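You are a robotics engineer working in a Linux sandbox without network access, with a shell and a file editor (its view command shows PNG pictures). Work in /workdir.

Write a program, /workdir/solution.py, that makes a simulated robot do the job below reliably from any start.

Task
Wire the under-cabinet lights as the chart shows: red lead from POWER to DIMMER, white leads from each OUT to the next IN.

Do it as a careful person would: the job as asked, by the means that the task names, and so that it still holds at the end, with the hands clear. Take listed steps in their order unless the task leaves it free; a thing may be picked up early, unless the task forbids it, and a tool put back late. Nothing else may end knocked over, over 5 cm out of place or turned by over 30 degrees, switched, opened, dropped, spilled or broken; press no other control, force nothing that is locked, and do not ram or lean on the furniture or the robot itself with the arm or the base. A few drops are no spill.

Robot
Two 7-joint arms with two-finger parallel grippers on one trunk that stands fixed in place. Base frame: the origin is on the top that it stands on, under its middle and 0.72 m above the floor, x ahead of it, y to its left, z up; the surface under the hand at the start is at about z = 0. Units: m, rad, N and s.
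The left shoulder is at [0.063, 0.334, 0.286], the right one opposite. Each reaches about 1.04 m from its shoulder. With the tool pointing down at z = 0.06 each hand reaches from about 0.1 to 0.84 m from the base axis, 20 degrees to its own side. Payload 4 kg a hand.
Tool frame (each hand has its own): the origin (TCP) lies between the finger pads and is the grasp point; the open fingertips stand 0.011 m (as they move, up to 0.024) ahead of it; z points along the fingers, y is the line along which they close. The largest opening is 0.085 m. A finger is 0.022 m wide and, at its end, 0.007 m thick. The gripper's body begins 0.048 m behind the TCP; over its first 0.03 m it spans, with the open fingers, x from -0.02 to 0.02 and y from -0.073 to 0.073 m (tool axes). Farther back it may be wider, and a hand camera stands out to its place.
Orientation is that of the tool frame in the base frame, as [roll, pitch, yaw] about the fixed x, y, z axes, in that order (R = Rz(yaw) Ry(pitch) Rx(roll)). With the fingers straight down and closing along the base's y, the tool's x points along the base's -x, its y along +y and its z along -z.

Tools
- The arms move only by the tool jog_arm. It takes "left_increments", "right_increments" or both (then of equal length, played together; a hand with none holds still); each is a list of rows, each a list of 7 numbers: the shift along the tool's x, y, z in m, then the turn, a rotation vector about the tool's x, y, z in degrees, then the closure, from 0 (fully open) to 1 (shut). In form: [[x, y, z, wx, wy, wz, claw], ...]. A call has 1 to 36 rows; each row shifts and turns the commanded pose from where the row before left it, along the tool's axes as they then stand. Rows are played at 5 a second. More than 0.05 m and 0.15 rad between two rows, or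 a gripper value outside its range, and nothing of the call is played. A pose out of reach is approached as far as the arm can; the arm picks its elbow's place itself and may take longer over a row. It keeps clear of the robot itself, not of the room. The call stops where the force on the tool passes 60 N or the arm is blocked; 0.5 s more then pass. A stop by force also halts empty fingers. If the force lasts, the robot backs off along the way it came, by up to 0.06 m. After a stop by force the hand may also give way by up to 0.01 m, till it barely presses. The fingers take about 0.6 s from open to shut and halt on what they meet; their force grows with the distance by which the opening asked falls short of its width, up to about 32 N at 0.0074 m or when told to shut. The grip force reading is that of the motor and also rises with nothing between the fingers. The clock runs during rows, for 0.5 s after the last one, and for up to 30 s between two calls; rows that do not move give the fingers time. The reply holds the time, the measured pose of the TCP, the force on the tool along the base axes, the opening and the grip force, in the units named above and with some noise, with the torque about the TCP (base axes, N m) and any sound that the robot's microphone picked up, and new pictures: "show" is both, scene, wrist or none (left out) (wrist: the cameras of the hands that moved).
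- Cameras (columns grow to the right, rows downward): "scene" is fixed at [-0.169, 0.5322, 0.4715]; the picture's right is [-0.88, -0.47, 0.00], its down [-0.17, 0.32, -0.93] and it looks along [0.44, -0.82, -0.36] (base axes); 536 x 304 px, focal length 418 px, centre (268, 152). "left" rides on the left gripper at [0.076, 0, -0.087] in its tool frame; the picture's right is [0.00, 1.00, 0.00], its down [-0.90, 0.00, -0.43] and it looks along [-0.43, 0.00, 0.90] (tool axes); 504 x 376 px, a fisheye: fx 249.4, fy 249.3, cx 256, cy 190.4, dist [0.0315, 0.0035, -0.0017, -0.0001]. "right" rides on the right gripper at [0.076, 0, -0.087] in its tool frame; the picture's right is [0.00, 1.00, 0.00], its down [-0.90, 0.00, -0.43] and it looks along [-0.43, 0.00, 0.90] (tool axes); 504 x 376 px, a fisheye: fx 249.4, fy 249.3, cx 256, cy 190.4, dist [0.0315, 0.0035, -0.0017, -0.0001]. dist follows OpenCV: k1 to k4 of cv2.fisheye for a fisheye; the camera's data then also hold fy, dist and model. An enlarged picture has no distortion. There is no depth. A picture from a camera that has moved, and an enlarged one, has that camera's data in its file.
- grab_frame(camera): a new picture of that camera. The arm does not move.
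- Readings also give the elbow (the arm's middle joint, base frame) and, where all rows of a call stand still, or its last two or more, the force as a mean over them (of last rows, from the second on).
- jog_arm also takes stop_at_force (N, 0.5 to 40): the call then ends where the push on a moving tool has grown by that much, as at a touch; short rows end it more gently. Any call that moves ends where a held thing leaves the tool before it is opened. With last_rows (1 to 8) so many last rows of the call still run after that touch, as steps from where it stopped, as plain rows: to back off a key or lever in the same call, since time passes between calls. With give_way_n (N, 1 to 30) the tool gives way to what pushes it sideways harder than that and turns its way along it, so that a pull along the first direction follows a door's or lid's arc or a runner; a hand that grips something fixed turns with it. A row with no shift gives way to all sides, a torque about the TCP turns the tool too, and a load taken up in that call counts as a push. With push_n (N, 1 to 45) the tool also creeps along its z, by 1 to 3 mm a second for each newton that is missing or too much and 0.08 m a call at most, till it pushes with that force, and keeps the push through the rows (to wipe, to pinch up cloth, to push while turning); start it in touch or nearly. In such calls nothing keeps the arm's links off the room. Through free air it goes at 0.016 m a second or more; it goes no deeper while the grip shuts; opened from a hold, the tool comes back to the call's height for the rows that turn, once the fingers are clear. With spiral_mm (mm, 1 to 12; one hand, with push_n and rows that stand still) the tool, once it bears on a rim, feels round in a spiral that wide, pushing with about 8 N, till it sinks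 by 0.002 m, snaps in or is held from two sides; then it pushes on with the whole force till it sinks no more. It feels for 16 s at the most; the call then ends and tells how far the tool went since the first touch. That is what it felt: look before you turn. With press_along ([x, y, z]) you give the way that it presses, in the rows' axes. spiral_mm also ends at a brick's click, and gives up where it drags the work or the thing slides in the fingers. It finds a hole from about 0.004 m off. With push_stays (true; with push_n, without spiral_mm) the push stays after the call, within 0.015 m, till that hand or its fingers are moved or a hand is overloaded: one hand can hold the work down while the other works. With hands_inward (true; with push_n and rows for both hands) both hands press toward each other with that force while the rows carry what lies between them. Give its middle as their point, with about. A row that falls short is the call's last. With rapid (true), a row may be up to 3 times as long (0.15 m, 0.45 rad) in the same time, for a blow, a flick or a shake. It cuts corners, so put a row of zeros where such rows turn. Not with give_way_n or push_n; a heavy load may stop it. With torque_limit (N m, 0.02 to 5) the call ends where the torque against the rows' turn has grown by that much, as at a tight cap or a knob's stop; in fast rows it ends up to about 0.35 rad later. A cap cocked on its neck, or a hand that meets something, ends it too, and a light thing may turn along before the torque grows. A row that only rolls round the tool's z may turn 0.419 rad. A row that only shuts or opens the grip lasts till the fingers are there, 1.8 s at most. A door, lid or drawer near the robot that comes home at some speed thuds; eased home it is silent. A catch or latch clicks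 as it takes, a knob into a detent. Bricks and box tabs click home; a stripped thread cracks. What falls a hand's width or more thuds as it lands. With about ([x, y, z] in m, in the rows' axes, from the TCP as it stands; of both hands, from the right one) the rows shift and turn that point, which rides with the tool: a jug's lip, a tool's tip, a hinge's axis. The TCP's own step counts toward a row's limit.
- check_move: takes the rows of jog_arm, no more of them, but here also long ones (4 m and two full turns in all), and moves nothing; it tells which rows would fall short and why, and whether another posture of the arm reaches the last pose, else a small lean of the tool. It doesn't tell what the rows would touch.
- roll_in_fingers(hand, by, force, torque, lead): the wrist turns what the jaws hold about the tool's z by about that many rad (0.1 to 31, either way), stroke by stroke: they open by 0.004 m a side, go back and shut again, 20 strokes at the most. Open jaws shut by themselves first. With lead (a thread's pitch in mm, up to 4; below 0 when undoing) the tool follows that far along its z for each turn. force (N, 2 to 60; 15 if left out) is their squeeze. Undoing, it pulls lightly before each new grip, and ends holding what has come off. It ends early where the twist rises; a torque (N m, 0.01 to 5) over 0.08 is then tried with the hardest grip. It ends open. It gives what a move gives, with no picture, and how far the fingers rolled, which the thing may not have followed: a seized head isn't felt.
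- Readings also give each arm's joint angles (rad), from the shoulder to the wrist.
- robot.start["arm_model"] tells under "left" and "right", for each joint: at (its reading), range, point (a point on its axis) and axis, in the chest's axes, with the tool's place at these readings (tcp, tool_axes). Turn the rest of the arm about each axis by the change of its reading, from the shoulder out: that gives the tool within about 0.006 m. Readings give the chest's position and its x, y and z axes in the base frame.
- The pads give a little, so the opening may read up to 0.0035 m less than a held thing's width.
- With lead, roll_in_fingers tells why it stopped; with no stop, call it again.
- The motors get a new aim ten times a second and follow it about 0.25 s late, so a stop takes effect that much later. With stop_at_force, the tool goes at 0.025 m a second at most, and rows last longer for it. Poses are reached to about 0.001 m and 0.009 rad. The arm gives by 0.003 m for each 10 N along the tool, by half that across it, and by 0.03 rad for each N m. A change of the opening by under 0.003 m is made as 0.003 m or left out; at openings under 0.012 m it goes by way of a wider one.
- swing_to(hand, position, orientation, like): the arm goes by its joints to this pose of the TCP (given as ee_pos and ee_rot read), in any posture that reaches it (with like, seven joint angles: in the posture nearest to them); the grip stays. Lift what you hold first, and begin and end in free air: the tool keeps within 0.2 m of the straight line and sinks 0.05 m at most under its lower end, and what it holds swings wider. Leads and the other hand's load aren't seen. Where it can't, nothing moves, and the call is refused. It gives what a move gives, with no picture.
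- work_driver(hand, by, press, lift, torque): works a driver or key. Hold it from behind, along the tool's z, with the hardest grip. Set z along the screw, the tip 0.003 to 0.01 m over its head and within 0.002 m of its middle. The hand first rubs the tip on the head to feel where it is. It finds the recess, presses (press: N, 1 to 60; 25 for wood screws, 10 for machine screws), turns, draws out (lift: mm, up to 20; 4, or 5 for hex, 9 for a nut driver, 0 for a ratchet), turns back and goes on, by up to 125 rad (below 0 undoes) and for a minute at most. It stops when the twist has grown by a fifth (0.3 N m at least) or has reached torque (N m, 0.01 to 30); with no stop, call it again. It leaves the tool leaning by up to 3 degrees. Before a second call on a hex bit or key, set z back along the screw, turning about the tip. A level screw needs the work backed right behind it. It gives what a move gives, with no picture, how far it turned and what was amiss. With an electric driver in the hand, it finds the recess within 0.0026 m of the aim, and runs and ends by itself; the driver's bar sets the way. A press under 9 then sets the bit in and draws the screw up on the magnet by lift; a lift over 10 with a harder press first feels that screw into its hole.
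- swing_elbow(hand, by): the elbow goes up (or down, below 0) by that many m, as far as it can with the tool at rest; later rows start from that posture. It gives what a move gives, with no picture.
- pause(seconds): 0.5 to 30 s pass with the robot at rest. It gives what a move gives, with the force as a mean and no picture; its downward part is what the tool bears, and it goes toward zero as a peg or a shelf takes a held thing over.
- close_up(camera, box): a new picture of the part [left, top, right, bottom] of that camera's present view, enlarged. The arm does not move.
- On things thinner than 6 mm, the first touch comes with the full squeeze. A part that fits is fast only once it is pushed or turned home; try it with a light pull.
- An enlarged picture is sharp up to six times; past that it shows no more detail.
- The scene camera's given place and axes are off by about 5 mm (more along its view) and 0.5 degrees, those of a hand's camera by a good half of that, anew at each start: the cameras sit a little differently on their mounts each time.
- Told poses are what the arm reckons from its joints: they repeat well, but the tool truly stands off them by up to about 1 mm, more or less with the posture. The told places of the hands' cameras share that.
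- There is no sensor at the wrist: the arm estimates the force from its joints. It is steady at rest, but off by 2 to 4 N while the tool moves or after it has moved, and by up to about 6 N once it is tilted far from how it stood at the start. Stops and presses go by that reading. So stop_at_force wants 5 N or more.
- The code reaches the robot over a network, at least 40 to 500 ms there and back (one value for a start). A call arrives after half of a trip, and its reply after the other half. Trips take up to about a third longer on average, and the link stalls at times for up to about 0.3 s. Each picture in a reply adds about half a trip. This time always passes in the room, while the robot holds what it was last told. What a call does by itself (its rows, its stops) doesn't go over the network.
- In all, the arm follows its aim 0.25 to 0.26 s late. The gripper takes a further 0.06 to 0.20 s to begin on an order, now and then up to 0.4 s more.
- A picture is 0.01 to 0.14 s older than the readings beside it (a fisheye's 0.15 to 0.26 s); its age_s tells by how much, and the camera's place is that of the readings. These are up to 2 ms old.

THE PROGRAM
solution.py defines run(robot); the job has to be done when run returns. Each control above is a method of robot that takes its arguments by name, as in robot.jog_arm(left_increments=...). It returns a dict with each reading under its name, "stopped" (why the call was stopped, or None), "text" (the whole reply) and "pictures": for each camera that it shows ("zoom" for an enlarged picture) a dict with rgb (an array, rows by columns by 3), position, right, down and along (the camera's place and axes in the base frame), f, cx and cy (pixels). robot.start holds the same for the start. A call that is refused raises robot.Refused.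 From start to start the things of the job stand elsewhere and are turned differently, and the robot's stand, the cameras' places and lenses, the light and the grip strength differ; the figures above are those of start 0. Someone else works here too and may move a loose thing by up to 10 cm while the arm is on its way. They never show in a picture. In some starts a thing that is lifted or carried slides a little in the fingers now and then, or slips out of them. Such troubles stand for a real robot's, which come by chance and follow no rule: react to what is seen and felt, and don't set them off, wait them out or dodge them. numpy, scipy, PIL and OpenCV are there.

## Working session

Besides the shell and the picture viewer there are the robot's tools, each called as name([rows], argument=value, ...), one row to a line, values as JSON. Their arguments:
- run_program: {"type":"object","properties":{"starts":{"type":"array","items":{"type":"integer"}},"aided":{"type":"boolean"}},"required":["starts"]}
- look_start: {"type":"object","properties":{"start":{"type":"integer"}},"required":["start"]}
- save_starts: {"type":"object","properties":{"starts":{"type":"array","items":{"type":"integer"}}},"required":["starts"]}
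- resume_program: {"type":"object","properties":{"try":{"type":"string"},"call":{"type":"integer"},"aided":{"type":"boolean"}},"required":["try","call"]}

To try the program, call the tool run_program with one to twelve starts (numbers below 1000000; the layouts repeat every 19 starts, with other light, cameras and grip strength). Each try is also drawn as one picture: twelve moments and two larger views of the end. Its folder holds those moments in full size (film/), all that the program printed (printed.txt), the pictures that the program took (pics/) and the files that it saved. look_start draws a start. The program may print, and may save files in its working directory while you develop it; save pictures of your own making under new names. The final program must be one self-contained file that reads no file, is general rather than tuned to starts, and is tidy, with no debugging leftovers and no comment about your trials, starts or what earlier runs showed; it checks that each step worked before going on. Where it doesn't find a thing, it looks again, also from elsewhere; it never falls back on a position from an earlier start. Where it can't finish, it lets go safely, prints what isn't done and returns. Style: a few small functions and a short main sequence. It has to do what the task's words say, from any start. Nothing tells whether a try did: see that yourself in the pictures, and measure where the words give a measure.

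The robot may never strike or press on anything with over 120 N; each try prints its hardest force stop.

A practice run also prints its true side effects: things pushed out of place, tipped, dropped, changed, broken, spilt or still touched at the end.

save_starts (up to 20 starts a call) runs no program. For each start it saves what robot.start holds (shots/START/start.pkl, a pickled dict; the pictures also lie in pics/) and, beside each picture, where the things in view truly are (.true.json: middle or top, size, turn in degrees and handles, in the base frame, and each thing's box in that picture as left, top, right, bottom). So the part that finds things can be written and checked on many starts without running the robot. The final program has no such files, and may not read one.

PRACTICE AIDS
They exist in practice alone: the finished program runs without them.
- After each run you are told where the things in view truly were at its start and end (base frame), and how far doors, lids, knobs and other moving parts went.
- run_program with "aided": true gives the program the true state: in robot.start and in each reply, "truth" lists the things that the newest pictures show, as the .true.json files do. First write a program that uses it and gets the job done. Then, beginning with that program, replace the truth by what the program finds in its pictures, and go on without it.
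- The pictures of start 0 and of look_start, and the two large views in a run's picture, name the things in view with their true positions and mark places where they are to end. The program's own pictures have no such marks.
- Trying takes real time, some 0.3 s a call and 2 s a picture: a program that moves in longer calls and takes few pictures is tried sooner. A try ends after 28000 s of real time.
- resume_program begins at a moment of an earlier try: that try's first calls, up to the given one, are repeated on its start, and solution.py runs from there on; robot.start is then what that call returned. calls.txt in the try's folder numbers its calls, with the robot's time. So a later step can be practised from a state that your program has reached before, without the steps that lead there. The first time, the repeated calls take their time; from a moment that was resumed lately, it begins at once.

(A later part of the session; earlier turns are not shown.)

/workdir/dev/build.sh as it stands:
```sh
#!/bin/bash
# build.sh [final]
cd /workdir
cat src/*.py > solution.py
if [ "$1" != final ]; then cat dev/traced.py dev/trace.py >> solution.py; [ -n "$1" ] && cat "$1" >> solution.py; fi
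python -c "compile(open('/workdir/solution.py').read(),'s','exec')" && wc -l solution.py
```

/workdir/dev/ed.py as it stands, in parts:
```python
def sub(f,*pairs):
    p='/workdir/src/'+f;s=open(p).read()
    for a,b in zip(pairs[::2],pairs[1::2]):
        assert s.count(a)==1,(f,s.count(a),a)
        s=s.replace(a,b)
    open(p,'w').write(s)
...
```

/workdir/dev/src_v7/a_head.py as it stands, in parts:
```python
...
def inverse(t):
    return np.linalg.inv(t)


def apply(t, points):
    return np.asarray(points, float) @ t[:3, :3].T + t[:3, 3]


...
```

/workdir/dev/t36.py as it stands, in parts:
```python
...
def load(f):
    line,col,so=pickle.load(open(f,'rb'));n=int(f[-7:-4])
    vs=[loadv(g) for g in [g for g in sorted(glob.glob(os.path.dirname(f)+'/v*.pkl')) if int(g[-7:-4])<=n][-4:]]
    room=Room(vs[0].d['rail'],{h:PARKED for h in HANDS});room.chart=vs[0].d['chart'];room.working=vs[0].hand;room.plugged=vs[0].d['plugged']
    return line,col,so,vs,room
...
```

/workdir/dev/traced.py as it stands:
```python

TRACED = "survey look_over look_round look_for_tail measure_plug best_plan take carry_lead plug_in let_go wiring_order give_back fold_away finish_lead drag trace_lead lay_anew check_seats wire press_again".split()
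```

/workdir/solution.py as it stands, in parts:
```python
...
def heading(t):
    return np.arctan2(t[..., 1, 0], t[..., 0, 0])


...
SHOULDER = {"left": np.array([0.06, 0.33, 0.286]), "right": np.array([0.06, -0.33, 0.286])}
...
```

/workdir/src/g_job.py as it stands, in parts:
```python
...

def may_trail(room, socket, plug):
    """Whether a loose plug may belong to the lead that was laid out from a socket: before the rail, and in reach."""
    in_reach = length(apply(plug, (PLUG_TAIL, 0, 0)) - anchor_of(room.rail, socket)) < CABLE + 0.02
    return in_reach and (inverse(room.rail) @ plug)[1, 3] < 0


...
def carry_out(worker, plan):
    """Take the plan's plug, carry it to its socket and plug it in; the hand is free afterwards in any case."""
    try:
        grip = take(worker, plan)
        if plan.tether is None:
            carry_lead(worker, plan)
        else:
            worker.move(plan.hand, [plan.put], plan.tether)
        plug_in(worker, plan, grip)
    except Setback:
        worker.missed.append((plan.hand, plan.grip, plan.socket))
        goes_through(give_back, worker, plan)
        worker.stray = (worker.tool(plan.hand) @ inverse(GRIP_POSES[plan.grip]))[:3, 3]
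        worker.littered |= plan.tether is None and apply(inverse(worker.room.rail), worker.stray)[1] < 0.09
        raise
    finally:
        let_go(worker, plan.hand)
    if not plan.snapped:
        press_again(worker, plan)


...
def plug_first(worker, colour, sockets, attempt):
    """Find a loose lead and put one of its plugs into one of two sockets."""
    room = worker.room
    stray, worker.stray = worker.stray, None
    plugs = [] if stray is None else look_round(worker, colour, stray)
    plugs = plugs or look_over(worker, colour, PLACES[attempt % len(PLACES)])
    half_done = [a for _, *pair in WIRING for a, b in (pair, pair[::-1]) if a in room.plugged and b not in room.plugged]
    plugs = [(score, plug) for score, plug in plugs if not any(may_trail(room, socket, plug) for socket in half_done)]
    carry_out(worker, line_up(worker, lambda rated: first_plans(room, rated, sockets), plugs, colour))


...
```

```bash
cd /workdir && cat src/d_body.py src/e_plan.py
```

```text
# ---------------------------------------------------------------- the arms and the room that they need

SHOULDER = {"left": np.array([0.06, 0.33, 0.286]), "right": np.array([0.06, -0.33, 0.286])}
SENSE = {"left": np.array([-1, 1, 1, 1, 1, 1, 1]), "right": np.array([1, 1, -1, 1, -1, 1, -1])}
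TRUNK_FOOT = (0, 0, 0), (0, 0, 0.035), 0.05
BRACKET = (-0.12, -0.032, 0.085), (0.062, 0.032, 0.11)
UPPER_ARM, FOREARM, HAND = 0.421, 0.314, 0.3095
LOWEST = np.array([-2.9, -1.0, -2.9, 0.35, -2.9, -1.98, -2.9])
HIGHEST = np.array([2.9, 1.9, 2.9, 2.505, 2.9, 1.98, 2.9])
EFFORT = np.array([1, 1, 0.7, 1, 0.5, 0.6, 0.3])
PARKED = np.array([0, 0, 0, 0.5, 0, -0.4, 0])
SWIVELS = np.array([0, 0.2, -0.2, 0.45, -0.45, 0.75, -0.75])
ABOUT_FACE = np.diag([-1.0, -1, 1])


def euler(axes, angles):
    return Rotation.from_euler(axes, angles).as_matrix()


def forward(hand, postures):
    """Elbow, wrist and tool pose for each row of joint angles."""
    angles = np.atleast_2d(postures) * SENSE[hand]
    upper = euler("ZYZ", angles[:, :3])
    lower = upper @ euler("Y", angles[:, 3:4])
    elbow = SHOULDER[hand] + UPPER_ARM * upper[:, :, 2]
    wrist = elbow + FOREARM * lower[:, :, 2]
    tool = np.tile(np.eye(4), (len(angles), 1, 1))
    tool[:, :3, :3] = lower @ euler("ZYZ", angles[:, 4:]) @ ABOUT_FACE
    tool[:, :3, 3] = wrist + HAND * tool[:, :3, 2]
    return elbow, wrist, tool


def ball_joint(turn, flipped):
    """The z-y-z angles of rotations, with the middle angle below zero where flipped."""
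    sign = np.where(flipped, -1, 1)
    return np.stack([np.arctan2(sign * turn[..., 1, 2], sign * turn[..., 0, 2]),
                     sign * np.arccos(np.clip(turn[..., 2, 2], -1, 1)),
                     np.arctan2(sign * turn[..., 2, 1], -sign * turn[..., 2, 0])], axis=-1)


def backward(hand, tools):
    """Joint angles for tool poses, with one more axis: each swivel of the elbow, with either flip of the wrist."""
    tools = np.asarray(tools)[..., None, :, :]
    reach = tools[..., :3, 3] - HAND * tools[..., :3, 2] - SHOULDER[hand]
    span, along = length(reach)[..., None], unit(reach)
    side = unit(np.cross((0, 0, 1), along))
    axis = np.cos(SWIVELS)[:, None] * side + np.sin(SWIVELS)[:, None] * np.cross(along, side)
    rise = np.arccos(np.clip((UPPER_ARM ** 2 + span ** 2 - FOREARM ** 2) / (2 * UPPER_ARM * span), -1, 1))
    first = np.cos(rise) * along + np.sin(rise) * np.cross(along, axis)
    second = unit(reach - UPPER_ARM * first)
    upper, lower = (np.stack([np.cross(axis, link), axis, link], axis=-1) for link in (first, second))
    shoulder = ball_joint(upper, upper[..., 2, 0] > 0)
    bend = np.arccos(np.clip((first * second).sum(-1, keepdims=True), -1, 1))
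    turn = lower.swapaxes(-1, -2) @ tools[..., :3, :3] @ ABOUT_FACE
    flips = [np.concatenate([shoulder, bend, ball_joint(turn, flip)], axis=-1) for flip in (False, True)]
    return np.concatenate(flips, axis=-2) * SENSE[hand]


def hand_balls(width):
    """Balls (x, y, z, radius) in the tool frame that cover the hand, with more to spare away from the tips."""
    tip, pad = finger_tip(width), width / 2
    half = [(x, pad + 0.0035, tip - z, 0.0035) for x in (-0.0078, 0.0078) for z in (0.0032, 0.009, 0.015)]
    half += [(x, pad + 0.0065, tip - z, 0.0065) for x in (-0.005, 0.005) for z in (0.022, 0.03, 0.038)]
    half += [(x, pad + y, tip - z, 0.012) for x in (-0.008, 0.008) for y, z in ((0.011, 0.052), (0.027, 0.066))]
    half += [(0, 0.046 + 0.1 * width, -0.067, 0.022), (0, 0.018, -0.066, 0.026), (0.064, 0.024, -0.152, 0.032)]
    middle = [(0, 0, -0.105, 0.048), (0, 0, -0.15, 0.052), (0, 0, -0.2, 0.054), (0, 0, -0.25, 0.056),
              (-0.04, 0, -0.098, 0.028), (-0.04, 0, -0.12, 0.028), (0.085, 0, -0.098, 0.03), (0.055, 0, -0.112, 0.022)]
    return np.vstack([half, np.multiply(half, (1, -1, 1, 1)), middle])


def guarded_points(width):
    """The points of the hand that the robot's own guard keeps away from the arms' columns and the trunk's foot."""
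    tip, pad = finger_tip(width), width / 2
    half = [(x, *rest) for x in (-0.008, 0.008)
            for rest in ((pad + 0.0046, tip - 0.004), (pad + 0.026, tip - 0.05), (0.056 + 0.12 * width, -0.066))]
    half += [(-0.048, 0.013, -0.086), (-0.048, 0.013, -0.1)]
    return np.vstack([half, np.multiply(half, (1, -1, 1))])


def box_distance(points, low, high):
    outside = np.abs(points - np.add(low, high) / 2) - np.subtract(high, low) / 2
    return length(np.maximum(outside, 0))


def rod_distance(points, a, b, radius):
    offset, span = points - a, np.subtract(b, a)
    share = np.clip(np.einsum("...i,...i", offset, span) / length(span) ** 2, 0, 1)
    return length(offset - share[..., None] * span) - radius


def hull_distance(points):
    """To the hulls of the arms' columns and of the trunk's foot, which are rounded toward the bench."""
    column = rod_distance(np.abs(points - (0.0643, 0, 0)), (0, 0.3326, 0.052), (0, 0.3326, 0.3), 0.0515)
    return np.minimum(column, length(points - TRUNK_FOOT[1]) - 0.0475)


def behind_robot(eye, points):
    """Whether the trunk's foot, its bracket or an arm's column stands between an eye above them and the points."""
    low, high = (points + (eye - points) * np.clip((z - points[:, 2:]) / (eye[2] - points[:, 2:]), 0, 1)
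                 for z in (0.035, 0.1))
    columns = [rod_distance(top[:2], points[:, :2], eye[:2], 0.046) for top in SHOULDER.values()]
    foot = (np.minimum(length(low[:, :2]), length(points[:, :2])) < 0.05) & (points[:, 2] < 0.035)
    return foot | (np.min(columns, axis=0) < 0) | (box_distance(high, *BRACKET) == 0)


class Room:
    """What a hand and its arm have to keep clear of, and what that leaves them at each socket."""

    def __init__(self, rail, postures):
        self.rail, self.postures = rail, postures
        self.chart = None
        self.plugged = set()
        self.working = None
        self.puts, self.lays = {}, {}

    def fixture_distance(self, points):
        """To the rail with its modules, the chart and the wall."""
        local = apply(inverse(self.rail), points)
        gap = BENCH[1][1] - local[..., 1]
        low = local[..., 2] < 0.16
        if low.any():
            gap[low] = np.min([gap[low]] + [box_distance(local[low], *box) for box in RAIL_BOXES], axis=0)
        if self.chart is None:
            return np.minimum(gap, box_distance(local, (-0.3, 0.17, 0), (0.6, BENCH[1][1], CHART_HEIGHT)))
        x, y, z = np.moveaxis(apply(inverse(self.chart), points), -1, 0)
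        front = (CHART_LEAN * z - CHART_HEIGHT * y) / np.hypot(CHART_LEAN, CHART_HEIGHT)
        return np.minimum(gap, np.max([front, np.abs(x) - CHART_WIDTH / 2, y - CHART_DEPTH, z - CHART_HEIGHT], axis=0))

    def robot_distance(self, points, hand):
        """To the trunk, both arms' columns, and the other arm."""
        other = HANDS[hand == "left"]
        elbow, wrist, tool = (part[0] for part in forward(other, self.postures[other]))
        rods = [TRUNK_FOOT, ((-0.01, 0, 0.1), (-0.18, 0, 0.85), 0.028), ((-0.17, 0, 0.86), (-0.09, 0, 0.84), 0.075),
                (SHOULDER[other], elbow, 0.075), (elbow, wrist, 0.07), (wrist, tool[:3, 3], 0.11)]
        for top in SHOULDER.values():
            rods += [(top * (1, 1, 0), top, 0.046), (top, top + (0, 0, 0.01), 0.068)]
        return np.min([rod_distance(points, *rod) for rod in rods]
                      + [box_distance(points, *BRACKET)], axis=0)

    def distance(self, points, hand):
        return np.minimum(self.fixture_distance(points), self.robot_distance(points, hand))

    def clearance(self, hand, postures, width, floor):
        """The least free space round arm and hand in each posture, all but the fingers kept above the height floor."""
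        shape, postures = np.shape(postures)[:-1], np.reshape(postures, (-1, 7))
        result = np.full(len(postures), -1.0)
        within = np.all((postures > LOWEST) & (postures < HIGHEST), axis=1)
        if within.any():
            elbow, wrist, tool = forward(hand, postures[within])
            balls = hand_balls(width)
            points, guarded = (local @ tool[:, :3, :3].swapaxes(1, 2) + tool[:, None, :3, 3]
                               for local in (balls[:, :3], guarded_points(width)))
            guard = hull_distance(guarded) - 0.011
            own = rod_distance(points, SHOULDER[hand], elbow[:, None], 0.055)
            steps = np.linspace(0, 1, 6)[:, None]
            links = np.concatenate([elbow[:, None] + 0.5 * steps * (SHOULDER[hand] - elbow)[:, None],
                                    wrist[:, None] + steps * (elbow - wrist)[:, None]], axis=1)
            around = np.minimum(self.distance(points, hand), own) - balls[:, 3]
            above = np.where(balls[:, 3] > 0.007, points[..., 2] - balls[:, 3] - floor, 1)
            result[within] = np.hstack([around, above, guard, self.distance(links, hand) - 0.068]).min(1)
        return result.reshape(shape)


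# ---------------------------------------------------------------- planning

GRIPS = [(side, np.radians(lean)) for side in (1, -1) for lean in (0, 5, 12, 20, 28, 38, -15)]
APPROACHES = [(np.radians(roll), gap) for gap in (0.004, 0.0006) for roll in (0, 15, -15, 28, -28, 40, -40, 48, -48)]
LAYS = np.radians(np.arange(-80, 81, 16))
HOLD, AJAR, OPEN = 0.013, 0.022, 0.032
CARRY_HEIGHT, LAY_LENGTH = 0.35, 0.21


def grip_pose(side, lean):
    """The tool in the plug's frame: camera on the pin's side (1) or the lead's (-1), hand leaning over the pin.

    The fingertips end just above the table, and far enough back to leave the socket's module untouched.
    """
    setback = max(0.0015, 0.011 / np.cos(lean) + 0.012 * np.tan(lean) + 0.003 - PLUG_FRONT)
    height = 0.0012 - PLUG_HALF + 0.011 * abs(np.sin(lean))
    tips = pose((height * np.tan(lean) - setback, 0, height), (0, lean, 0))
    return tips @ np.diag([side, -side, -1.0, 1]) @ pose((0, 0, -finger_tip(HOLD)))


GRIP_POSES = np.array([grip_pose(*grip) for grip in GRIPS])
GRIP_COSTS = np.array([1.5 * lean ** 2 + 0.2 * (side < 0) for side, lean in GRIPS])
APPROACH_COSTS = np.array([1.5 * roll ** 2 + 1.5 * (gap < 0.003) for roll, gap in APPROACHES])


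def shifted(t, by):
    """A pose moved along the base's axes."""
    return pose(by) @ t


def strain(postures):
    """How awkward postures are: twisted, stretched, or near the end of a joint's range."""
    excess = np.maximum(np.abs(postures) - (2.5, 1.4, 2.0, 2.45, 2.0, 1.8, 2.4), 0)
    return (excess @ (2, 1, 1, 4, 1, 2, 2) + 2 * np.maximum(0.8 - postures[..., 3], 0)
            + 0.1 * np.abs(postures[..., [2, 4]]).sum(-1))


def rate_ways(room, hand, ways, width, floor):
    """For ways (..., step, 4, 4) of the tool: the postures (..., branch, step, 7) and each branch's cost."""
    postures = backward(hand, ways).swapaxes(-2, -3)
    gap = room.clearance(hand, postures, width, floor).min(-1)
    smooth = np.abs(np.diff(postures, axis=-2)).max((-1, -2), initial=0) < 1.0
    cost = strain(postures).max(-1) + 0.6 * np.abs(np.tile(SWIVELS, 2)) + 60 * np.maximum(0.008 - gap, 0)
    return postures, np.where((gap > 0) & smooth, cost, np.inf)


def pick_way(plug, grip):
    """The tool before the plug, nearer, round it, and lifted with it toward its lead."""
    tool = plug @ grip
    lifted = shifted(tool, (0, 0, 0.06) - 0.025 * plug[:3, 0])
    return np.array([tool @ pose((0, 0, -0.07)), tool @ pose((0, 0, -0.03)), tool, lifted])


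def socket_ways(rail, socket):
    """For each approach, the plug over the module, above its place, with a gap before the socket, and home."""
    ways = []
    for roll, gap in APPROACHES:
        home = seat(rail, socket, roll)
        before = home @ pose((-PIN - gap, 0, 0))
        ways.append([shifted(home @ pose((0.012, 0, 0)), (0, 0, 0.06)), shifted(before, (0, 0, 0.02)), before, home])
    return np.array(ways)


def rate_picks(room, hand, plug):
    """Postures and costs by grip and branch for taking a plug."""
    postures, cost = rate_ways(room, hand, np.array([pick_way(plug, grip) for grip in GRIP_POSES]), OPEN, 0.012)
    return postures, cost + GRIP_COSTS[:, None] + 0.4 * (hand != room.working)


def rate_puts(room, hand, socket):
    """Postures and costs by grip, approach and branch for putting a plug into a socket.

    The hand stays above the plugs in the other sockets, unless there is no such way.
    """
    ways = socket_ways(room.rail, socket) @ GRIP_POSES[:, None, None]
    postures, cost = rate_ways(room, hand, ways, HOLD, 0.033)
    if np.isinf(cost.min()):
        cost = rate_ways(room, hand, ways, HOLD, 0.021)[1] + 4
    return postures, cost + APPROACH_COSTS[:, None]


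def lead_turn(room, first, second, plug):
    """The turn of a lead's loose plug that takes it to its socket without a twist in the lead."""
    sense = np.sign(SOCKETS[second] - SOCKETS[first])
    return sense * (np.pi - 1.2) - wrap(heading(plug) - heading(room.rail) + np.pi / 2 - sense * 1.2)


def tether(room, socket, hand, grip):
    """A rule for tool poses while the held plug's lead is in a socket: how much of the lead is to spare."""
    anchor = anchor_of(room.rail, socket)

    def slack(tools):
        tails = (tools @ inverse(grip) @ (PLUG_TAIL, 0, 0, 1))[..., :3]
        line = np.linspace(anchor, tails, 8)[2:]
        return np.minimum(CABLE - 0.02 - length(tails - anchor), room.robot_distance(line, hand).min(0) + 0.03)

    return slack


@dataclass
class Plan:
    """How one plug gets into one socket; grip and approach are indices, pick, put and lay hold postures.

    The plan for a lead's first plug has a lay, that for its second plug a tether.
    """
    cost: float
    hand: str
    plug: np.ndarray
    grip: int
    pick: np.ndarray
    socket: str
    approach: int
    put: np.ndarray
    lay: np.ndarray = None
    tether: callable = None
    snapped: bool = False


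def second_plans(room, plugs, first, second):
    """Plans for one of the (cost, plug) pairs that may be the loose end of the lead in the socket first."""
    plans = []
    for hand, (extra, plug) in itertools.product(HANDS, plugs):
        picks, pick_cost = rate_picks(room, hand, plug)
        postures, put_cost = room.puts[hand, second]
        for g, grip in enumerate(GRIP_POSES):
            cost = pick_cost[g][:, None, None] + put_cost[g]
            if np.isinf(cost.min()):
                continue
            a, r, b = np.nonzero(cost < cost.min() + 1.5)
            starts, ends, slack = picks[g, a, -1], postures[g, r, b, 0], tether(room, first, hand, grip)
            tools = forward(hand, np.linspace(starts, ends, 10).reshape(-1, 7))[2].reshape(10, -1, 4, 4)
            turn = wrap(np.diff(heading(tools @ inverse(grip)), axis=0)).sum(0)
            twisted = np.abs(turn - lead_turn(room, first, second, plug)) > np.pi
            total = extra + cost[a, r, b] + 4.0 * twisted + 0.3 * length((ends - starts) * EFFORT)
            for kind in set(twisted):
                k = np.where(twisted == kind, total, np.inf).argmin()
                detour = 10 * max(-slack(tools[:, k]).min(), 0)
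                plans.append(Plan(total[k] + detour, hand, plug, g, picks[g, a[k]], second, r[k], ends[k], None, slack))
    return plans


def laid_plug(room, socket, angle):
    """Where the trailing plug comes to lie when its lead is laid out from a socket at this angle to straight out."""
    return room.rail @ flat_pose(SOCKETS[socket], -0.03, PLUG_HALF, angle - np.pi / 2) @ pose((LAY_LENGTH, 0, 0))


def rate_lays(room, first, second):
    """For each angle of laying, the cost of the lead's bow touching the robot and of fetching the trailing plug."""
    costs = np.full(len(LAYS), np.inf)
    for k, angle in enumerate(LAYS):
        plug = laid_plug(room, first, angle)
        starts = apply(plug, (-LAY_LENGTH + 0.02, 0, 0)), apply(room.rail, (SOCKETS[first], -0.105, 0.01))
        straight, bowed = room.robot_distance(np.linspace(starts, apply(plug, (0.03, 0, 0)), 12), "left").T
        if straight.min() > 0.003 and straight[-2] > 0.04:
            best = min((plan.cost for plan in second_plans(room, [(0, plug)], first, second)), default=np.inf)
            costs[k] = (1.3 * best + 20 * max(0.1 - straight[-2], 0) + 0.3 * angle ** 2
                        + 25 * np.maximum(0.01 - bowed, 0).sum())
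    return costs


def lay_costs(room, socket, plugged):
    """For each angle of laying, its own cost and that of the trailing plug landing near a finished lead's loop."""
    places = apply(inverse(room.rail), [laid_plug(room, socket, angle)[:3, 3] for angle in LAYS])
    loops = [((SOCKETS[a] - 0.01, -0.14, 0), (SOCKETS[b] + 0.01, 0, 0.05)) for _, a, b in WIRING if {a, b} <= plugged]
    return room.lays[socket] + sum(40 * np.clip(0.06 - box_distance(places, *loop), 0, 0.08) for loop in loops)


def lay_way(room, socket, angle, hover):
    """The held plug on its way down, so that the trailing plug lands at its place and tips away from the socket."""
    out = (laid_plug(room, socket, angle)[:3, 3] + 0.04 * room.rail[:3, 1] - hover[:3, 3]) * (1, 1, 0)
    steps = ((1, CARRY_HEIGHT), (0.95, 0.26), (0.5, 0.185), (0, hover[2, 3]))
    return np.array([shifted(hover, share * out + (0, 0, z - hover[2, 3])) for share, z in steps])


def first_plans(room, plugs, sockets):
    """Plans for taking one of the (cost, plug) pairs of loose leads to one of two sockets."""
    plans = []
    for hand in HANDS:
        rated = [rate_picks(room, hand, plug) for _, plug in plugs]
        picks = np.array([postures for postures, _ in rated])
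        pick_cost = np.array([cost + extra for (_, cost), (extra, _) in zip(rated, plugs)])
        for socket in sockets:
            put_cost, lay_cost = room.puts[hand, socket][1], lay_costs(room, socket, room.plugged)
            rough, hovers = pick_cost.min((0, 2))[:, None] + put_cost.min(2), socket_ways(room.rail, socket)[:, 0]
            for g, r in zip(*np.unravel_index(np.argsort(rough, axis=None)[:16], rough.shape)):
                if np.isfinite(rough[g, r] + lay_cost.min()):
                    ways = np.array([lay_way(room, socket, angle, hovers[r]) for angle in LAYS]) @ GRIP_POSES[g]
                    postures, way_cost = rate_ways(room, hand, ways, HOLD, 0.04)
                    cost = 0.3 * way_cost + lay_cost[:, None] + put_cost[g, r]
                    d, b = np.unravel_index(cost.argmin(), cost.shape)
                    p, a = np.unravel_index(pick_cost[:, g].argmin(), pick_cost[:, g].shape)
                    plans.append(Plan(cost[d, b] + pick_cost[p, g, a], hand, plugs[p][1], g, picks[p, g, a],
                                      socket, r, postures[d, b, -1], postures[d, b, :-1]))
    return [plan for plan in plans if np.isfinite(plan.cost)]


def lead_cost(room, sockets, plugged):
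    """The least cost of putting a lead between two sockets; infinite where no hand can do it."""
    return min(room.puts[hand, socket][1].min() + lay_costs(room, socket, plugged).min()
               for hand in HANDS for socket in sockets)


def wiring_order(room):
    """The red lead first, then the white ones: the awkward ones early, and with the most room for laying each."""
    def cost(order):
        return sum(min(lead_cost(room, lead[1:], set().union(*order[:k])), 1e3) * (1 + 0.2 * k)
                   for k, lead in enumerate(order))
    return min(([WIRING[0], *whites] for whites in itertools.permutations(WIRING[1:])), key=cost)


PINCH_TILTS = (0, 0.35, -0.35, 0.6, -0.6, 0.85, -0.85)
PINCHES = np.array([(x, y, skew, side, depth) for x in PINCH_TILTS for y in PINCH_TILTS if np.hypot(x, y) < 1
                    for skew in (0, 0.3, -0.3, 0.6, -0.6) for side in (0, np.pi) for depth in (0.014, 0.008, 0.004)])
PINCH_POSES = np.array([pose(turn=(0, 0, skew + side)) @ pose(turn=(x, y, 0)) @ np.diag([1.0, -1, -1, 1])
                        for x, y, skew, side, _ in PINCHES])


def drag_plan(room, hand, point, along, target, turn):
    """The cost, first posture and tool poses of the best way to pinch a cable at a point and take it to a target.

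    The fingers turn about their length on the way, and their lowest corner ends at the target's height.
    """
    tools = flat_pose(*point, np.arctan2(along[1], along[0])) @ PINCH_POSES
    corner, down = np.abs(tools[:, 2, :2]) @ (0.011, 0.018), -tools[:, 2, 2]
    depth = np.minimum(PINCHES[:, 4], (point[2] - 0.001 - corner) / down)
    tools[:, :3, 3] += (depth - finger_tip(0))[:, None] * tools[:, :3, 2]
    extra = np.where(depth > 0, length(PINCHES[:, :3]) ** 2 + 0.01 / (np.abs(depth) + 0.002), np.inf)
    shares, across = (0, 0.25, 0.75, 1), (target - point)[:2]
    ways = tools[:, None] @ [pose((0, 0, -0.06)), *(pose(turn=(0, 0, -share * turn)) for share in shares)]
    ways[:, 1:, :2, 3] += np.outer(shares, across)
    rise, lift = target[2] + corner + depth * down - point[2], np.clip(0.05 - point[2], 0.005, 0.3 * length(across))
    ways[:, 2:, 2, 3] += np.maximum(rise[:, None], (lift, lift, -1))
    keep = np.argsort(extra + rate_ways(room, hand, ways[:, 1:2], AJAR, 0.033)[1].min(1))[:80]
    postures, cost = rate_ways(room, hand, ways[keep], AJAR, 0.033)
    cost += extra[keep, None] + 0.4 * (hand != room.working)
    best = np.unravel_index(cost.argmin(), cost.shape)
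    return cost[best], postures[best][0], ways[keep[best[0]]]


def advance(allowed, start, goal):
    """The last allowed posture on the straight line from start to goal."""
    line = np.linspace(start, goal, int(np.abs(goal - start).max() / 0.04) + 2)
    blocked = np.flatnonzero(~allowed(line[1:]))
    return line[blocked[0]] if len(blocked) else goal


def grow(allowed, tree, target):
    """Extend the nearest of a tree's paths toward a target; returns the new path."""
    path = tree[np.argmin(length((np.array([path[-1] for path in tree]) - target) * EFFORT))]
    end = advance(allowed, path[-1], target)
    if np.abs(end - path[-1]).max() > 0.02:
        tree.append(path + [end])
    return path + [end]


def shorten(allowed, path, rng):
    """The path with its detours and needless stops cut out."""
    for _ in range(60 if len(path) > 2 else 0):
        i, j = np.sort(rng.integers(len(path) - 1, size=2))
        a, b = (path[k] + rng.random() * (path[k + 1] - path[k]) for k in (i, j))
        if i < j and advance(allowed, a, b) is b:
            path = path[:i + 1] + [a, b] + path[j + 1:]
    stops, here = [], 0
    while here < len(path) - 1:
        here = next(k for k in range(len(path) - 1, here, -1)
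                    if k == here + 1 or advance(allowed, path[here], path[k]) is path[k])
        stops.append(path[here])
    return stops


def route(allowed, start, goal, rng):
    """Stops that lead from start to goal through allowed postures, by two random trees that meet; or None."""
    if advance(allowed, start, goal) is goal:
        return [goal]
    trees = [[start]], [[goal]]
    for k in range(500):
        own, other = trees[k % 2], trees[1 - k % 2]
        base = own[rng.integers(len(own))][-1]
        targets = base + rng.uniform(0, 0.6) * (other[0][0] - base)
        targets = targets + rng.normal(size=(24, 7)) * rng.uniform(0.1, 0.6) * (1, 1, 0.5, 1, 0.5, 1, 2)
        out = grow(allowed, own, targets[np.argmax(allowed(targets))])
        back = grow(allowed, other, out[-1])
        if back[-1] is out[-1]:
            return shorten(allowed, (out + back[-2::-1])[::1 - 2 * (k % 2)], rng)
    return None
```

```bash
cd /workdir && cat src/f_robot.py; ls; ls dev
```

```text
# ---------------------------------------------------------------- the robot


class Setback(Exception):
    """A step did not work; the job goes on from a new look."""


class Refusal(Setback):
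    """The robot refused a call, and nothing moved."""


class Worker:
    """The robot, its latest readings, and what it has learnt of its cameras and the room."""

    def __init__(self, robot):
        self.robot, self.state = robot, robot.start
        self.opening = {hand: 0.085 for hand in HANDS}
        self.lens = {hand: View(robot.start["pictures"][hand], self.tool(hand), 0.085, np.eye(4)) for hand in HANDS}
        self.mount = {hand: np.eye(4) for hand in HANDS}
        self.sightings, self.heard = [], ""
        self.rng = np.random.default_rng(0)
        self.room = None
        self.stray, self.littered = None, False
        self.tried, self.missed, self.plans = [], [], {}

    def call(self, name, **arguments):
        try:
            reply = getattr(self.robot, name)(**arguments)
        except self.robot.Refused as refusal:
            raise Refusal(f"{name} was refused: {refusal}") from None
        self.state = {**self.state, **reply}
        self.heard += "".join(line for line in reply["text"].splitlines() if line.startswith("heard"))
        return reply

    def tool(self, hand):
        out = pose(self.state[hand + "_ee_pos"])
        out[:3, :3] = euler("xyz", self.state[hand + "_ee_rot"])
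        return out

    def joints(self, hand):
        return np.array(self.state[hand + "_joint angles"])

    def width(self, hand):
        return self.state[hand + "_width"]

    def tries_near(self, point):
        return sum(length(point - spot) < 0.02 for spot in self.tried)

    def rows(self, hand, rows, **options):
        """Play rows of (shift, turn) at the present opening; returns why they were stopped, or None."""
        claw = float(np.clip(1 - self.opening[hand] / 0.085, 0, 1))
        rows = [[*map(float, row[:3]), *map(float, np.degrees(row[3:])), claw] for row in rows]
        return self.call("jog_arm", **{hand + "_increments": rows}, **options)["stopped"]

    def jog(self, hand, tools, step=0.02, **options):
        """Go straight through tool poses; returns why the move was stopped, or None."""
        rows, here = [], self.tool(hand)
        for there in tools:
            change = unpose(inverse(here) @ there)
            count = int(max(length(change[:3]) / step, length(change[3:]) / 0.1)) + 1
            stations = [pose(*np.split(change * k / count, 2)) for k in range(count + 1)]
            rows += [unpose(inverse(a) @ b) for a, b in zip(stations, stations[1:])]
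            here = there
        for first in range(0, len(rows), 36):
            stopped = self.rows(hand, rows[first:first + 36], **options)
            if stopped:
                return stopped
        return None

    def reach(self, hand, tools):
        """Go straight through tool poses in free air."""
        stopped = self.jog(hand, tools)
        if stopped or length(self.tool(hand)[:3, 3] - tools[-1][:3, 3]) > 0.005:
            raise Setback(f"the {hand} hand did not get to its place: {stopped}")

    def spare(self, hand, tools, floor=0.012):
        """The free space round the arm at each of these tool poses, in the postures nearest to the present one."""
        postures = backward(hand, tools)
        nearest = length((postures - self.joints(hand)) * EFFORT).argmin(-1)
        postures = np.take_along_axis(postures, nearest[..., None, None], -2)[..., 0, :]
        return self.room.clearance(hand, postures, self.width(hand), floor)

    def force(self, hand):
        return np.array(self.state[hand + "_wrist_force"])

    def creep(self, hand, tool):
        """Go slowly to a tool pose; returns False if something firm is in the way."""
        before = self.force(hand)
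        for _ in range(3):
            if not self.jog(hand, [tool], 0.005, stop_at_force=10):
                return True
            if length(self.force(hand) - before) > 6:
                break
        return length(self.tool(hand)[:3, 3] - tool[:3, 3]) < 0.0015

    def fingers(self, hand, opening):
        self.opening[hand] = opening
        self.rows(hand, np.zeros((2, 6)))

    def holds(self, hand):
        return self.opening[hand] == 0 and self.width(hand) > 0.001

    def swing(self, hand, posture, piece=0.7):
        """Go to a posture straight in the joints, in pieces short enough to keep to that line."""
        start = self.joints(hand)
        count = int(np.max(np.abs(posture - start) * EFFORT) / piece) + 1
        for like in np.linspace(start, posture, count + 1)[1:]:
            tool = forward(hand, like)[2][0]
            angles = Rotation.from_matrix(tool[:3, :3]).as_euler("xyz")
            try:
                stopped = self.call("swing_to", hand=hand, position=tool[:3, 3].tolist(), orientation=angles.tolist(),
                                    like=like.tolist())["stopped"]
            except Refusal:
                if piece < 0.2:
                    self.tried.append(forward(hand, posture)[2][0, :3, 3])
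                    raise
                self.swing(hand, posture, 0.45 * piece)
                return
            if stopped or length(self.tool(hand)[:3, 3] - tool[:3, 3]) > 0.02:
                raise Setback(f"the {hand} arm did not get through: {stopped}")

    def find_route(self, hand, start, goal, width, rule=None):
        """A way through free air on which rule(tool poses) holds; only near its ends may it pass close to things."""
        ends = np.clip([start, goal], LOWEST + 0.001, HIGHEST - 0.001)

        def margin(postures):
            tools = forward(hand, postures)[2]
            tips = tools[:, 2, 3] + 0.025 * tools[:, 2, 2]
            gap = np.minimum(self.room.clearance(hand, postures, width, 0.04), tips - 0.045)
            return gap if rule is None else np.minimum(gap, rule(tools))

        at_ends = margin(ends) - 0.003

        def allowed(postures):
            needed = np.min(at_ends + 0.04 * length((postures[:, None] - ends) * EFFORT), axis=1)
            return margin(postures) > np.minimum(needed, 0.012)

        return route(allowed, *ends, self.rng)

    def move(self, hand, goals, rule=None):
        """Go to the first of these postures to which there is a way, with the other arm parked."""
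        if self.room.working not in (None, hand):
            self.park()
        self.room.working = hand
        for goal in goals:
            stops = self.find_route(hand, self.joints(hand), goal, self.width(hand), rule)
            if stops:
                for posture in stops:
                    self.swing(hand, posture)
                return
        raise Setback(f"no free way for the {hand} arm")

    def park(self):
        """Raise the working arm, if there is one, out of the way."""
        hand = self.room.working
        if hand:
            self.move(hand, [np.r_[PARKED[:6], 0.5 * self.joints(hand)[6]]])
            self.room.postures[hand], self.room.working = self.joints(hand), None

    def ranked(self, hand, tools, extra=0.0):
        """(cost, posture) of the best few ways to stand at one of these tool poses in free air."""
        postures, cost = rate_ways(self.room, hand, np.asarray(tools)[:, None], self.width(hand), 0.05)
        postures = postures[:, :, 0]
        extra = extra + 3 * np.array([self.tries_near(tool[:3, 3]) for tool in tools])
        cost = cost + extra[:, None] + 0.3 * length((postures - self.joints(hand)) * EFFORT)
        best = zip(*np.unravel_index(np.argsort(cost, axis=None)[:4], cost.shape))
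        return [(cost[k], postures[k]) for k in best if np.isfinite(cost[k])]

    def picture(self, hand):
        self.call("pause", seconds=0.5)
        picture = self.call("grab_frame", camera=hand)["pictures"][hand]
        return View(picture, self.tool(hand), self.width(hand), self.mount[hand])

    def enlarged(self, hand, point, radius, table):
        """An enlarged picture of the ball round a point."""
        lens = self.lens[hand]
        as_at_start = apply(lens.tool @ inverse(self.tool(hand) @ self.mount[hand]), point)
        half = np.clip(radius / length(as_at_start - lens.eye) * lens.focal[0], 42, 180)
        middle = np.clip(lens.project(as_at_start), half, np.subtract(lens.rgb.shape[1::-1], half))
        box = [int(edge) for edge in (*(middle - half), *(middle + half))]
        picture = self.call("close_up", camera=hand, box=box)["pictures"]["zoom"]
        return View(picture, self.tool(hand), self.width(hand), self.mount[hand], table)

    def look(self, point, distance, hands=HANDS, facings=(), weight=1.0, slant=(0, 0)):
        """A picture of a point from above, or slanted about the rail's x and y; facings are the wanted yaws."""
        yaws, tilts = (part.ravel() for part in np.meshgrid(np.arange(16) * np.pi / 8, (-0.5, -0.25, 0, 0.25)))
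        frame = flat_pose(*point, heading(self.room.rail)) @ pose(turn=(*slant, 0))
        cameras = np.array([frame @ pose(turn=(0, 0, yaw)) @ pose(turn=(np.pi + tilt, 0, 0))
                            @ pose((0, 0, -distance), (-0.2, 0, 0)) for yaw, tilt in zip(yaws, tilts)])
        sight = np.linspace(point, cameras[:, :3, 3], 12)[2:]
        askew = weight * np.min([np.abs(wrap(yaws - facing)) for facing in facings], axis=0) if facings else 0
        choices = []
        for hand in hands:
            tools = cameras @ inverse(self.lens[hand].camera) @ self.lens[hand].tool
            hidden = self.room.distance(sight, hand).min(0) < 0.015
            extra = askew + 3 * hidden + (10 if any(slant) else 2) * tilts ** 2
            choices += [(cost + 1.5 * (self.room.working not in (None, hand)), hand, posture)
                        for cost, posture in self.ranked(hand, tools, extra)]
        if not choices:
            raise Setback("no hand can get a look there")
        choices.sort(key=lambda choice: choice[0])
        hand = choices[0][1]
        self.move(hand, [posture for _, who, posture in choices if who == hand])
        return self.picture(hand)

    def calibrate(self, hand):
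        """Fit the rail's pose and the seat of the hand's camera to pictures of the modules from three sides."""
        spots = apply(self.room.rail, [(u, 0.04, 0.038) for u in (0.1, 0.2, 0.3)])
        spot = spots[np.argmin(np.abs(length(spots - SHOULDER[hand]) - 0.5))]
        facings = [0, np.pi / 2, np.pi, -np.pi / 2]
        while sum(who == hand for who, *_ in self.sightings) < 3:
            if not facings:
                raise Setback("the modules' outlines are not clear in the pictures")
            view = self.look(spot, 0.26, [hand], facings, 3.0)
            facings.remove(min(facings, key=lambda f: abs(wrap(heading(view.camera) - heading(self.room.rail) - f))))
            found, information, matched = fit_outline([view], "white", MODULE_PARTS, self.room.rail,
                                                      (0.02, 0.02, 0.01, 0.03, 0.03, 0.03),
                                                      (0.012, 0.006, 0.003, 0.002), 0.005)
            if matched > 0.55:
                self.sightings.append((hand, view.tool, inverse(view.shift) @ found, information))
                self.room.rail, self.mount = adjust(self.room.rail, self.sightings)


def adjust(rail, sightings):
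    """The rail's pose and the cameras' mounts that best explain all sightings of the rail."""
    def unpack(x):
        return rail @ flat_pose(*x[:4]), {hand: pose(*mount) for hand, mount in zip(HANDS, x[4:].reshape(2, 2, 3))}

    def misses(x):
        place, mounts = unpack(x)
        out = [[place[2, 3] / 0.0005], x[4:] / np.tile(np.repeat([0.003, 0.005], 3), 2)]
        for hand, tool, seen, information in sightings:
            spread = np.linalg.inv(information + np.eye(6)) + np.diag(np.repeat([0.0005, 0.0015], 3) ** 2)
            miss = unpose(inverse(place) @ tool @ mounts[hand] @ inverse(tool) @ seen)
            out.append(np.linalg.solve(np.linalg.cholesky(spread), miss))
        return np.concatenate(out)

    return unpack(least_squares(misses, np.zeros(16), loss="soft_l1", f_scale=2, x_scale=0.003).x)
dev
pics
runs
shots
solution.py
src
start0
all0.py
base51.pkl
build.sh
ed.py
geo.py
kin.py
ld.py
lg.sh
lib0.py
lib1.py
limits.pkl
limits2.pkl
m0.png
m1.png
m2.png
m3.png
m4.png
mkx.py
mont.py
rails.pkl
rails2.pkl
rep.sh
revive.py
s.png
s2.png
sheet.py
sl.py
src_v1
src_v2
src_v3
src_v4
src_v5
src_v6
src_v7
sv.py
t1.py
t10.py
t11.py
t12.py
t13.py
t14.py
t15.py
t16.py
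t17.py
t18.py
t19.py
t2.py
t20.py
t21.py
t22.py
t23.py
t24.py
t25.py
t26.py
t27.py
t28.py
t29.py
t3.py
t30.py
t31.py
t32.py
t33.py
t34.py
t35.py
t36.py
t37.py
t38.py
t39.py
t4.py
t40.py
t41.py
t42.py
t43.py
t44.py
t5.py
t50.py
t51.py
t6.py
t7.py
t8.py
t9.py
things.pkl
top.py
trace.py
traced.py
x.py
x1.py
x2.py
x3.py
x4.py
x5.py
x_drop.py
xfold.sh
```

```bash
cd /workdir && cat dev/ed.py && cat dev/x_drop.py && cat > /tmp/e1.py <<'EOF'
exec(open('/workdir/dev/ed.py').read())
sub('g_job.py', '''def may_trail(room, socket, plug):''', '''def in_the_way(room, point):
    """Whether a point is on the rail or before it, where the leads are laid out."""
    return apply(inverse(room.rail), point)[1] < 0.09


def may_trail(room, socket, plug):''')
sub('g_job.py', '''plan.tether is None and apply(inverse(worker.room.rail), worker.stray)[1] < 0.09''', '''plan.tether is None and in_the_way(worker.room, worker.stray)''')
sub('g_job.py', '''    """Find a loose lead and put one of its plugs into one of two sockets."""''', '''    """Find a loose lead, rather one that lies in the way, and put one of its plugs into one of two sockets."""''')
sub('g_job.py', '''    plugs = [(score, plug) for score, plug in plugs if not any(may_trail(room, socket, plug) for socket in half_done)]
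''', '''    plugs = [(score + 0.6 * in_the_way(room, plug[:3, 3]), plug) for score, plug in plugs
             if not any(may_trail(room, socket, plug) for socket in half_done)]
''')
EOF
python /tmp/e1.py; grep -n "in_the_way" src/*.py; awk 'length>120' src/*.py
```

```text
def sub(f,*pairs):
    p='/workdir/src/'+f;s=open(p).read()
    for a,b in zip(pairs[::2],pairs[1::2]):
        assert s.count(a)==1,(f,s.count(a),a)
        s=s.replace(a,b)
    open(p,'w').write(s)
def between(f,a,b,new):
    p='/workdir/src/'+f;s=open(p).read()
    assert s.count(a)==1,(f,s.count(a),a)
    i=s.index(a);j=s.index(b,i) if b else len(s)
    open(p,'w').write(s[:i]+new+s[j:])


_swing0 = Worker.call
_drops = {"n": 0, "rng": None}


def _dropping(self, name, **kw):
    r = _swing0(self, name, **kw)
    if _drops["rng"] is None:
        _drops["rng"] = np.random.default_rng(int(self.robot.start["pictures"]["left"]["rgb"].sum()))
    if name == "swing_to" and self.holds(kw["hand"]) and _drops["n"] < 3 and _drops["rng"].random() < 0.07:
        h = kw["hand"]
        _drops["n"] += 1
        _say("!! DROP", _stack, apply(inverse(self.room.rail), self.tool(h)[:3, 3]))
        print("DROP", _stack[-1], apply(inverse(self.room.rail), self.tool(h)[:3, 3]).round(2))
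        self.fingers(h, 0.035)
        _swing0(self, "pause", seconds=0.5)
        self.fingers(h, 0)
        r = {**r, "stopped": "what it held has left the tool"}
    return r


Worker.call = _dropping
src/g_job.py:64:def in_the_way(room, point):
src/g_job.py:479:        worker.littered |= plan.tether is None and in_the_way(worker.room, worker.stray)
src/g_job.py:502:    plugs = [(score + 0.6 * in_the_way(room, plug[:3, 3]), plug) for score, plug in plugs
```

look_start(start=6)

```text
t: 0.0
left_ee_pos: [0.4599, -0.0021, 0.3666]
left_ee_rot: [-3.14, 0.0, -3.141]
left_wrist_force: [0.0, 0.0, 0.0]
left_torque: [0.0, 0.0, 0.0]
left_width: 0.0852
left_gripper_force: 0.1
left_joint angles: [0.614, 0.518, -0.152, 0.981, 0.075, 1.646, 2.402]
left_elbow: [0.233, 0.2151, 0.652]
right_ee_pos: [0.476, -0.5693, 0.298]
right_ee_rot: [3.141, 0.002, -3.142]
right_wrist_force: [0.0, 0.0, 0.0]
right_torque: [0.0, 0.0, 0.0]
right_width: 0.0852
right_gripper_force: 0.1
right_joint angles: [-0.096, 0.466, 0.693, 1.37, -0.295, 1.408, -2.36]
right_elbow: [0.2511, -0.3551, 0.6599]
chest position: [0.0001, -0.0, 0.2859]
chest axes: [[1.0, 0.0, 0.0], [0.0, 1.0, 0.0], [0.0, 0.0, 1.0]]
pictures: runs/048_start6/pics/000_scene.png, runs/048_start6/pics/000_right.png, runs/048_start6/pics/000_left.png
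```

View /workdir/runs/048_start6/pics/000_scene.png

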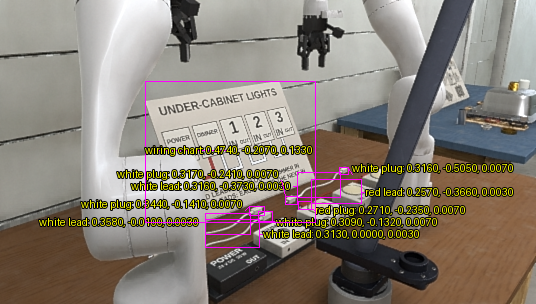

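```bash
cd /workdir && dev/build.sh final && rm -f log.txt; python - <<'EOF'
import pickle, numpy as np
exec(open('/workdir/solution.py').read())
r=pickle.load(open('dev/rails2.pkl','rb'))
print(type(r), (list(r.keys())[:3] if isinstance(r,dict) else len(r)))
for k in range(19):
    rail=r[k]
    if not isinstance(rail,np.ndarray): print(type(rail), len(rail)); rail=rail[0]
    inv=inverse(rail)
    print(k, np.degrees(heading(rail)).round(1), 'colL',apply(inv,SHOULDER['left'])[:2].round(3),'colR',apply(inv,SHOULDER['right'])[:2].round(3),'trunk',apply(inv,(0,0,0))[:2].round(3))
EOF
ls runs | tail -30
```

```text
1618 solution.py
<class 'dict'> [0, 1, 2]
0 -82.6 colL [-0.402 -0.014] colR [ 0.252 -0.099] trunk [-0.083 -0.116]
1 -88.7 colL [-0.415 -0.095] colR [ 0.245 -0.11 ] trunk [-0.086 -0.162]
2 -85.2 colL [-0.448 -0.044] colR [ 0.21  -0.099] trunk [-0.124 -0.131]
3 -78.9 colL [-0.356 -0.037] colR [ 0.292 -0.164] trunk [-0.044 -0.159]
4 -51.9 colL [-0.296  0.131] colR [ 0.223 -0.276] trunk [-0.074 -0.119]
5 -179.5 colL [ 0.636 -0.234] colR [0.642 0.426] trunk [0.699 0.096]
6 -94.1 colL [-0.378 -0.121] colR [ 0.28  -0.073] trunk [-0.044 -0.157]
7 -49.0 colL [-0.366  0.156] colR [ 0.132 -0.277] trunk [-0.156 -0.106]
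8 -168.8 colL [ 0.445 -0.247] colR [0.574 0.4  ] trunk [0.568 0.065]
9 -49.3 colL [-0.399  0.148] colR [ 0.101 -0.283] trunk [-0.188 -0.113]
10 -175.0 colL [ 0.557 -0.278] colR [0.614 0.379] trunk [0.646 0.046]
11 -86.3 colL [-0.353 -0.062] colR [ 0.306 -0.104] trunk [-0.027 -0.143]
12 -2.7 colL [-0.369  0.417] colR [-0.337 -0.242] trunk [-0.413  0.085]
13 -80.3 colL [-0.378 -0.037] colR [ 0.273 -0.147] trunk [-0.063 -0.151]
14 -4.9 colL [-0.412  0.384] colR [-0.355 -0.273] trunk [-0.443  0.05 ]
15 -11.4 colL [-0.347  0.36 ] colR [-0.216 -0.287] trunk [-0.34   0.025]
16 -178.4 colL [ 0.628 -0.236] colR [0.646 0.424] trunk [0.697 0.092]
17 -104.0 colL [-0.094 -0.197] colR [ 0.546 -0.037] trunk [ 0.241 -0.175]
18 -83.4 colL [-0.391 -0.045] colR [ 0.265 -0.121] trunk [-0.07  -0.143]
044_start191
044_start192
044_start193
044_start194
044_start195
044_start197
044_start198
044_start199
044_start201
044_start203
044_start208
045_start200
045_start202
045_start204
045_start205
045_start206
045_start207
046_start205
046_start211
046_start217
046_start220
046_start223
046_start224
047_start209
047_start211
047_start213
047_start216
047_start224
047_start227
048_start6
```

```bash
cd /workdir && cp -r src dev/src_v8 && dev/build.sh final
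```

```text
1618 solution.py
```

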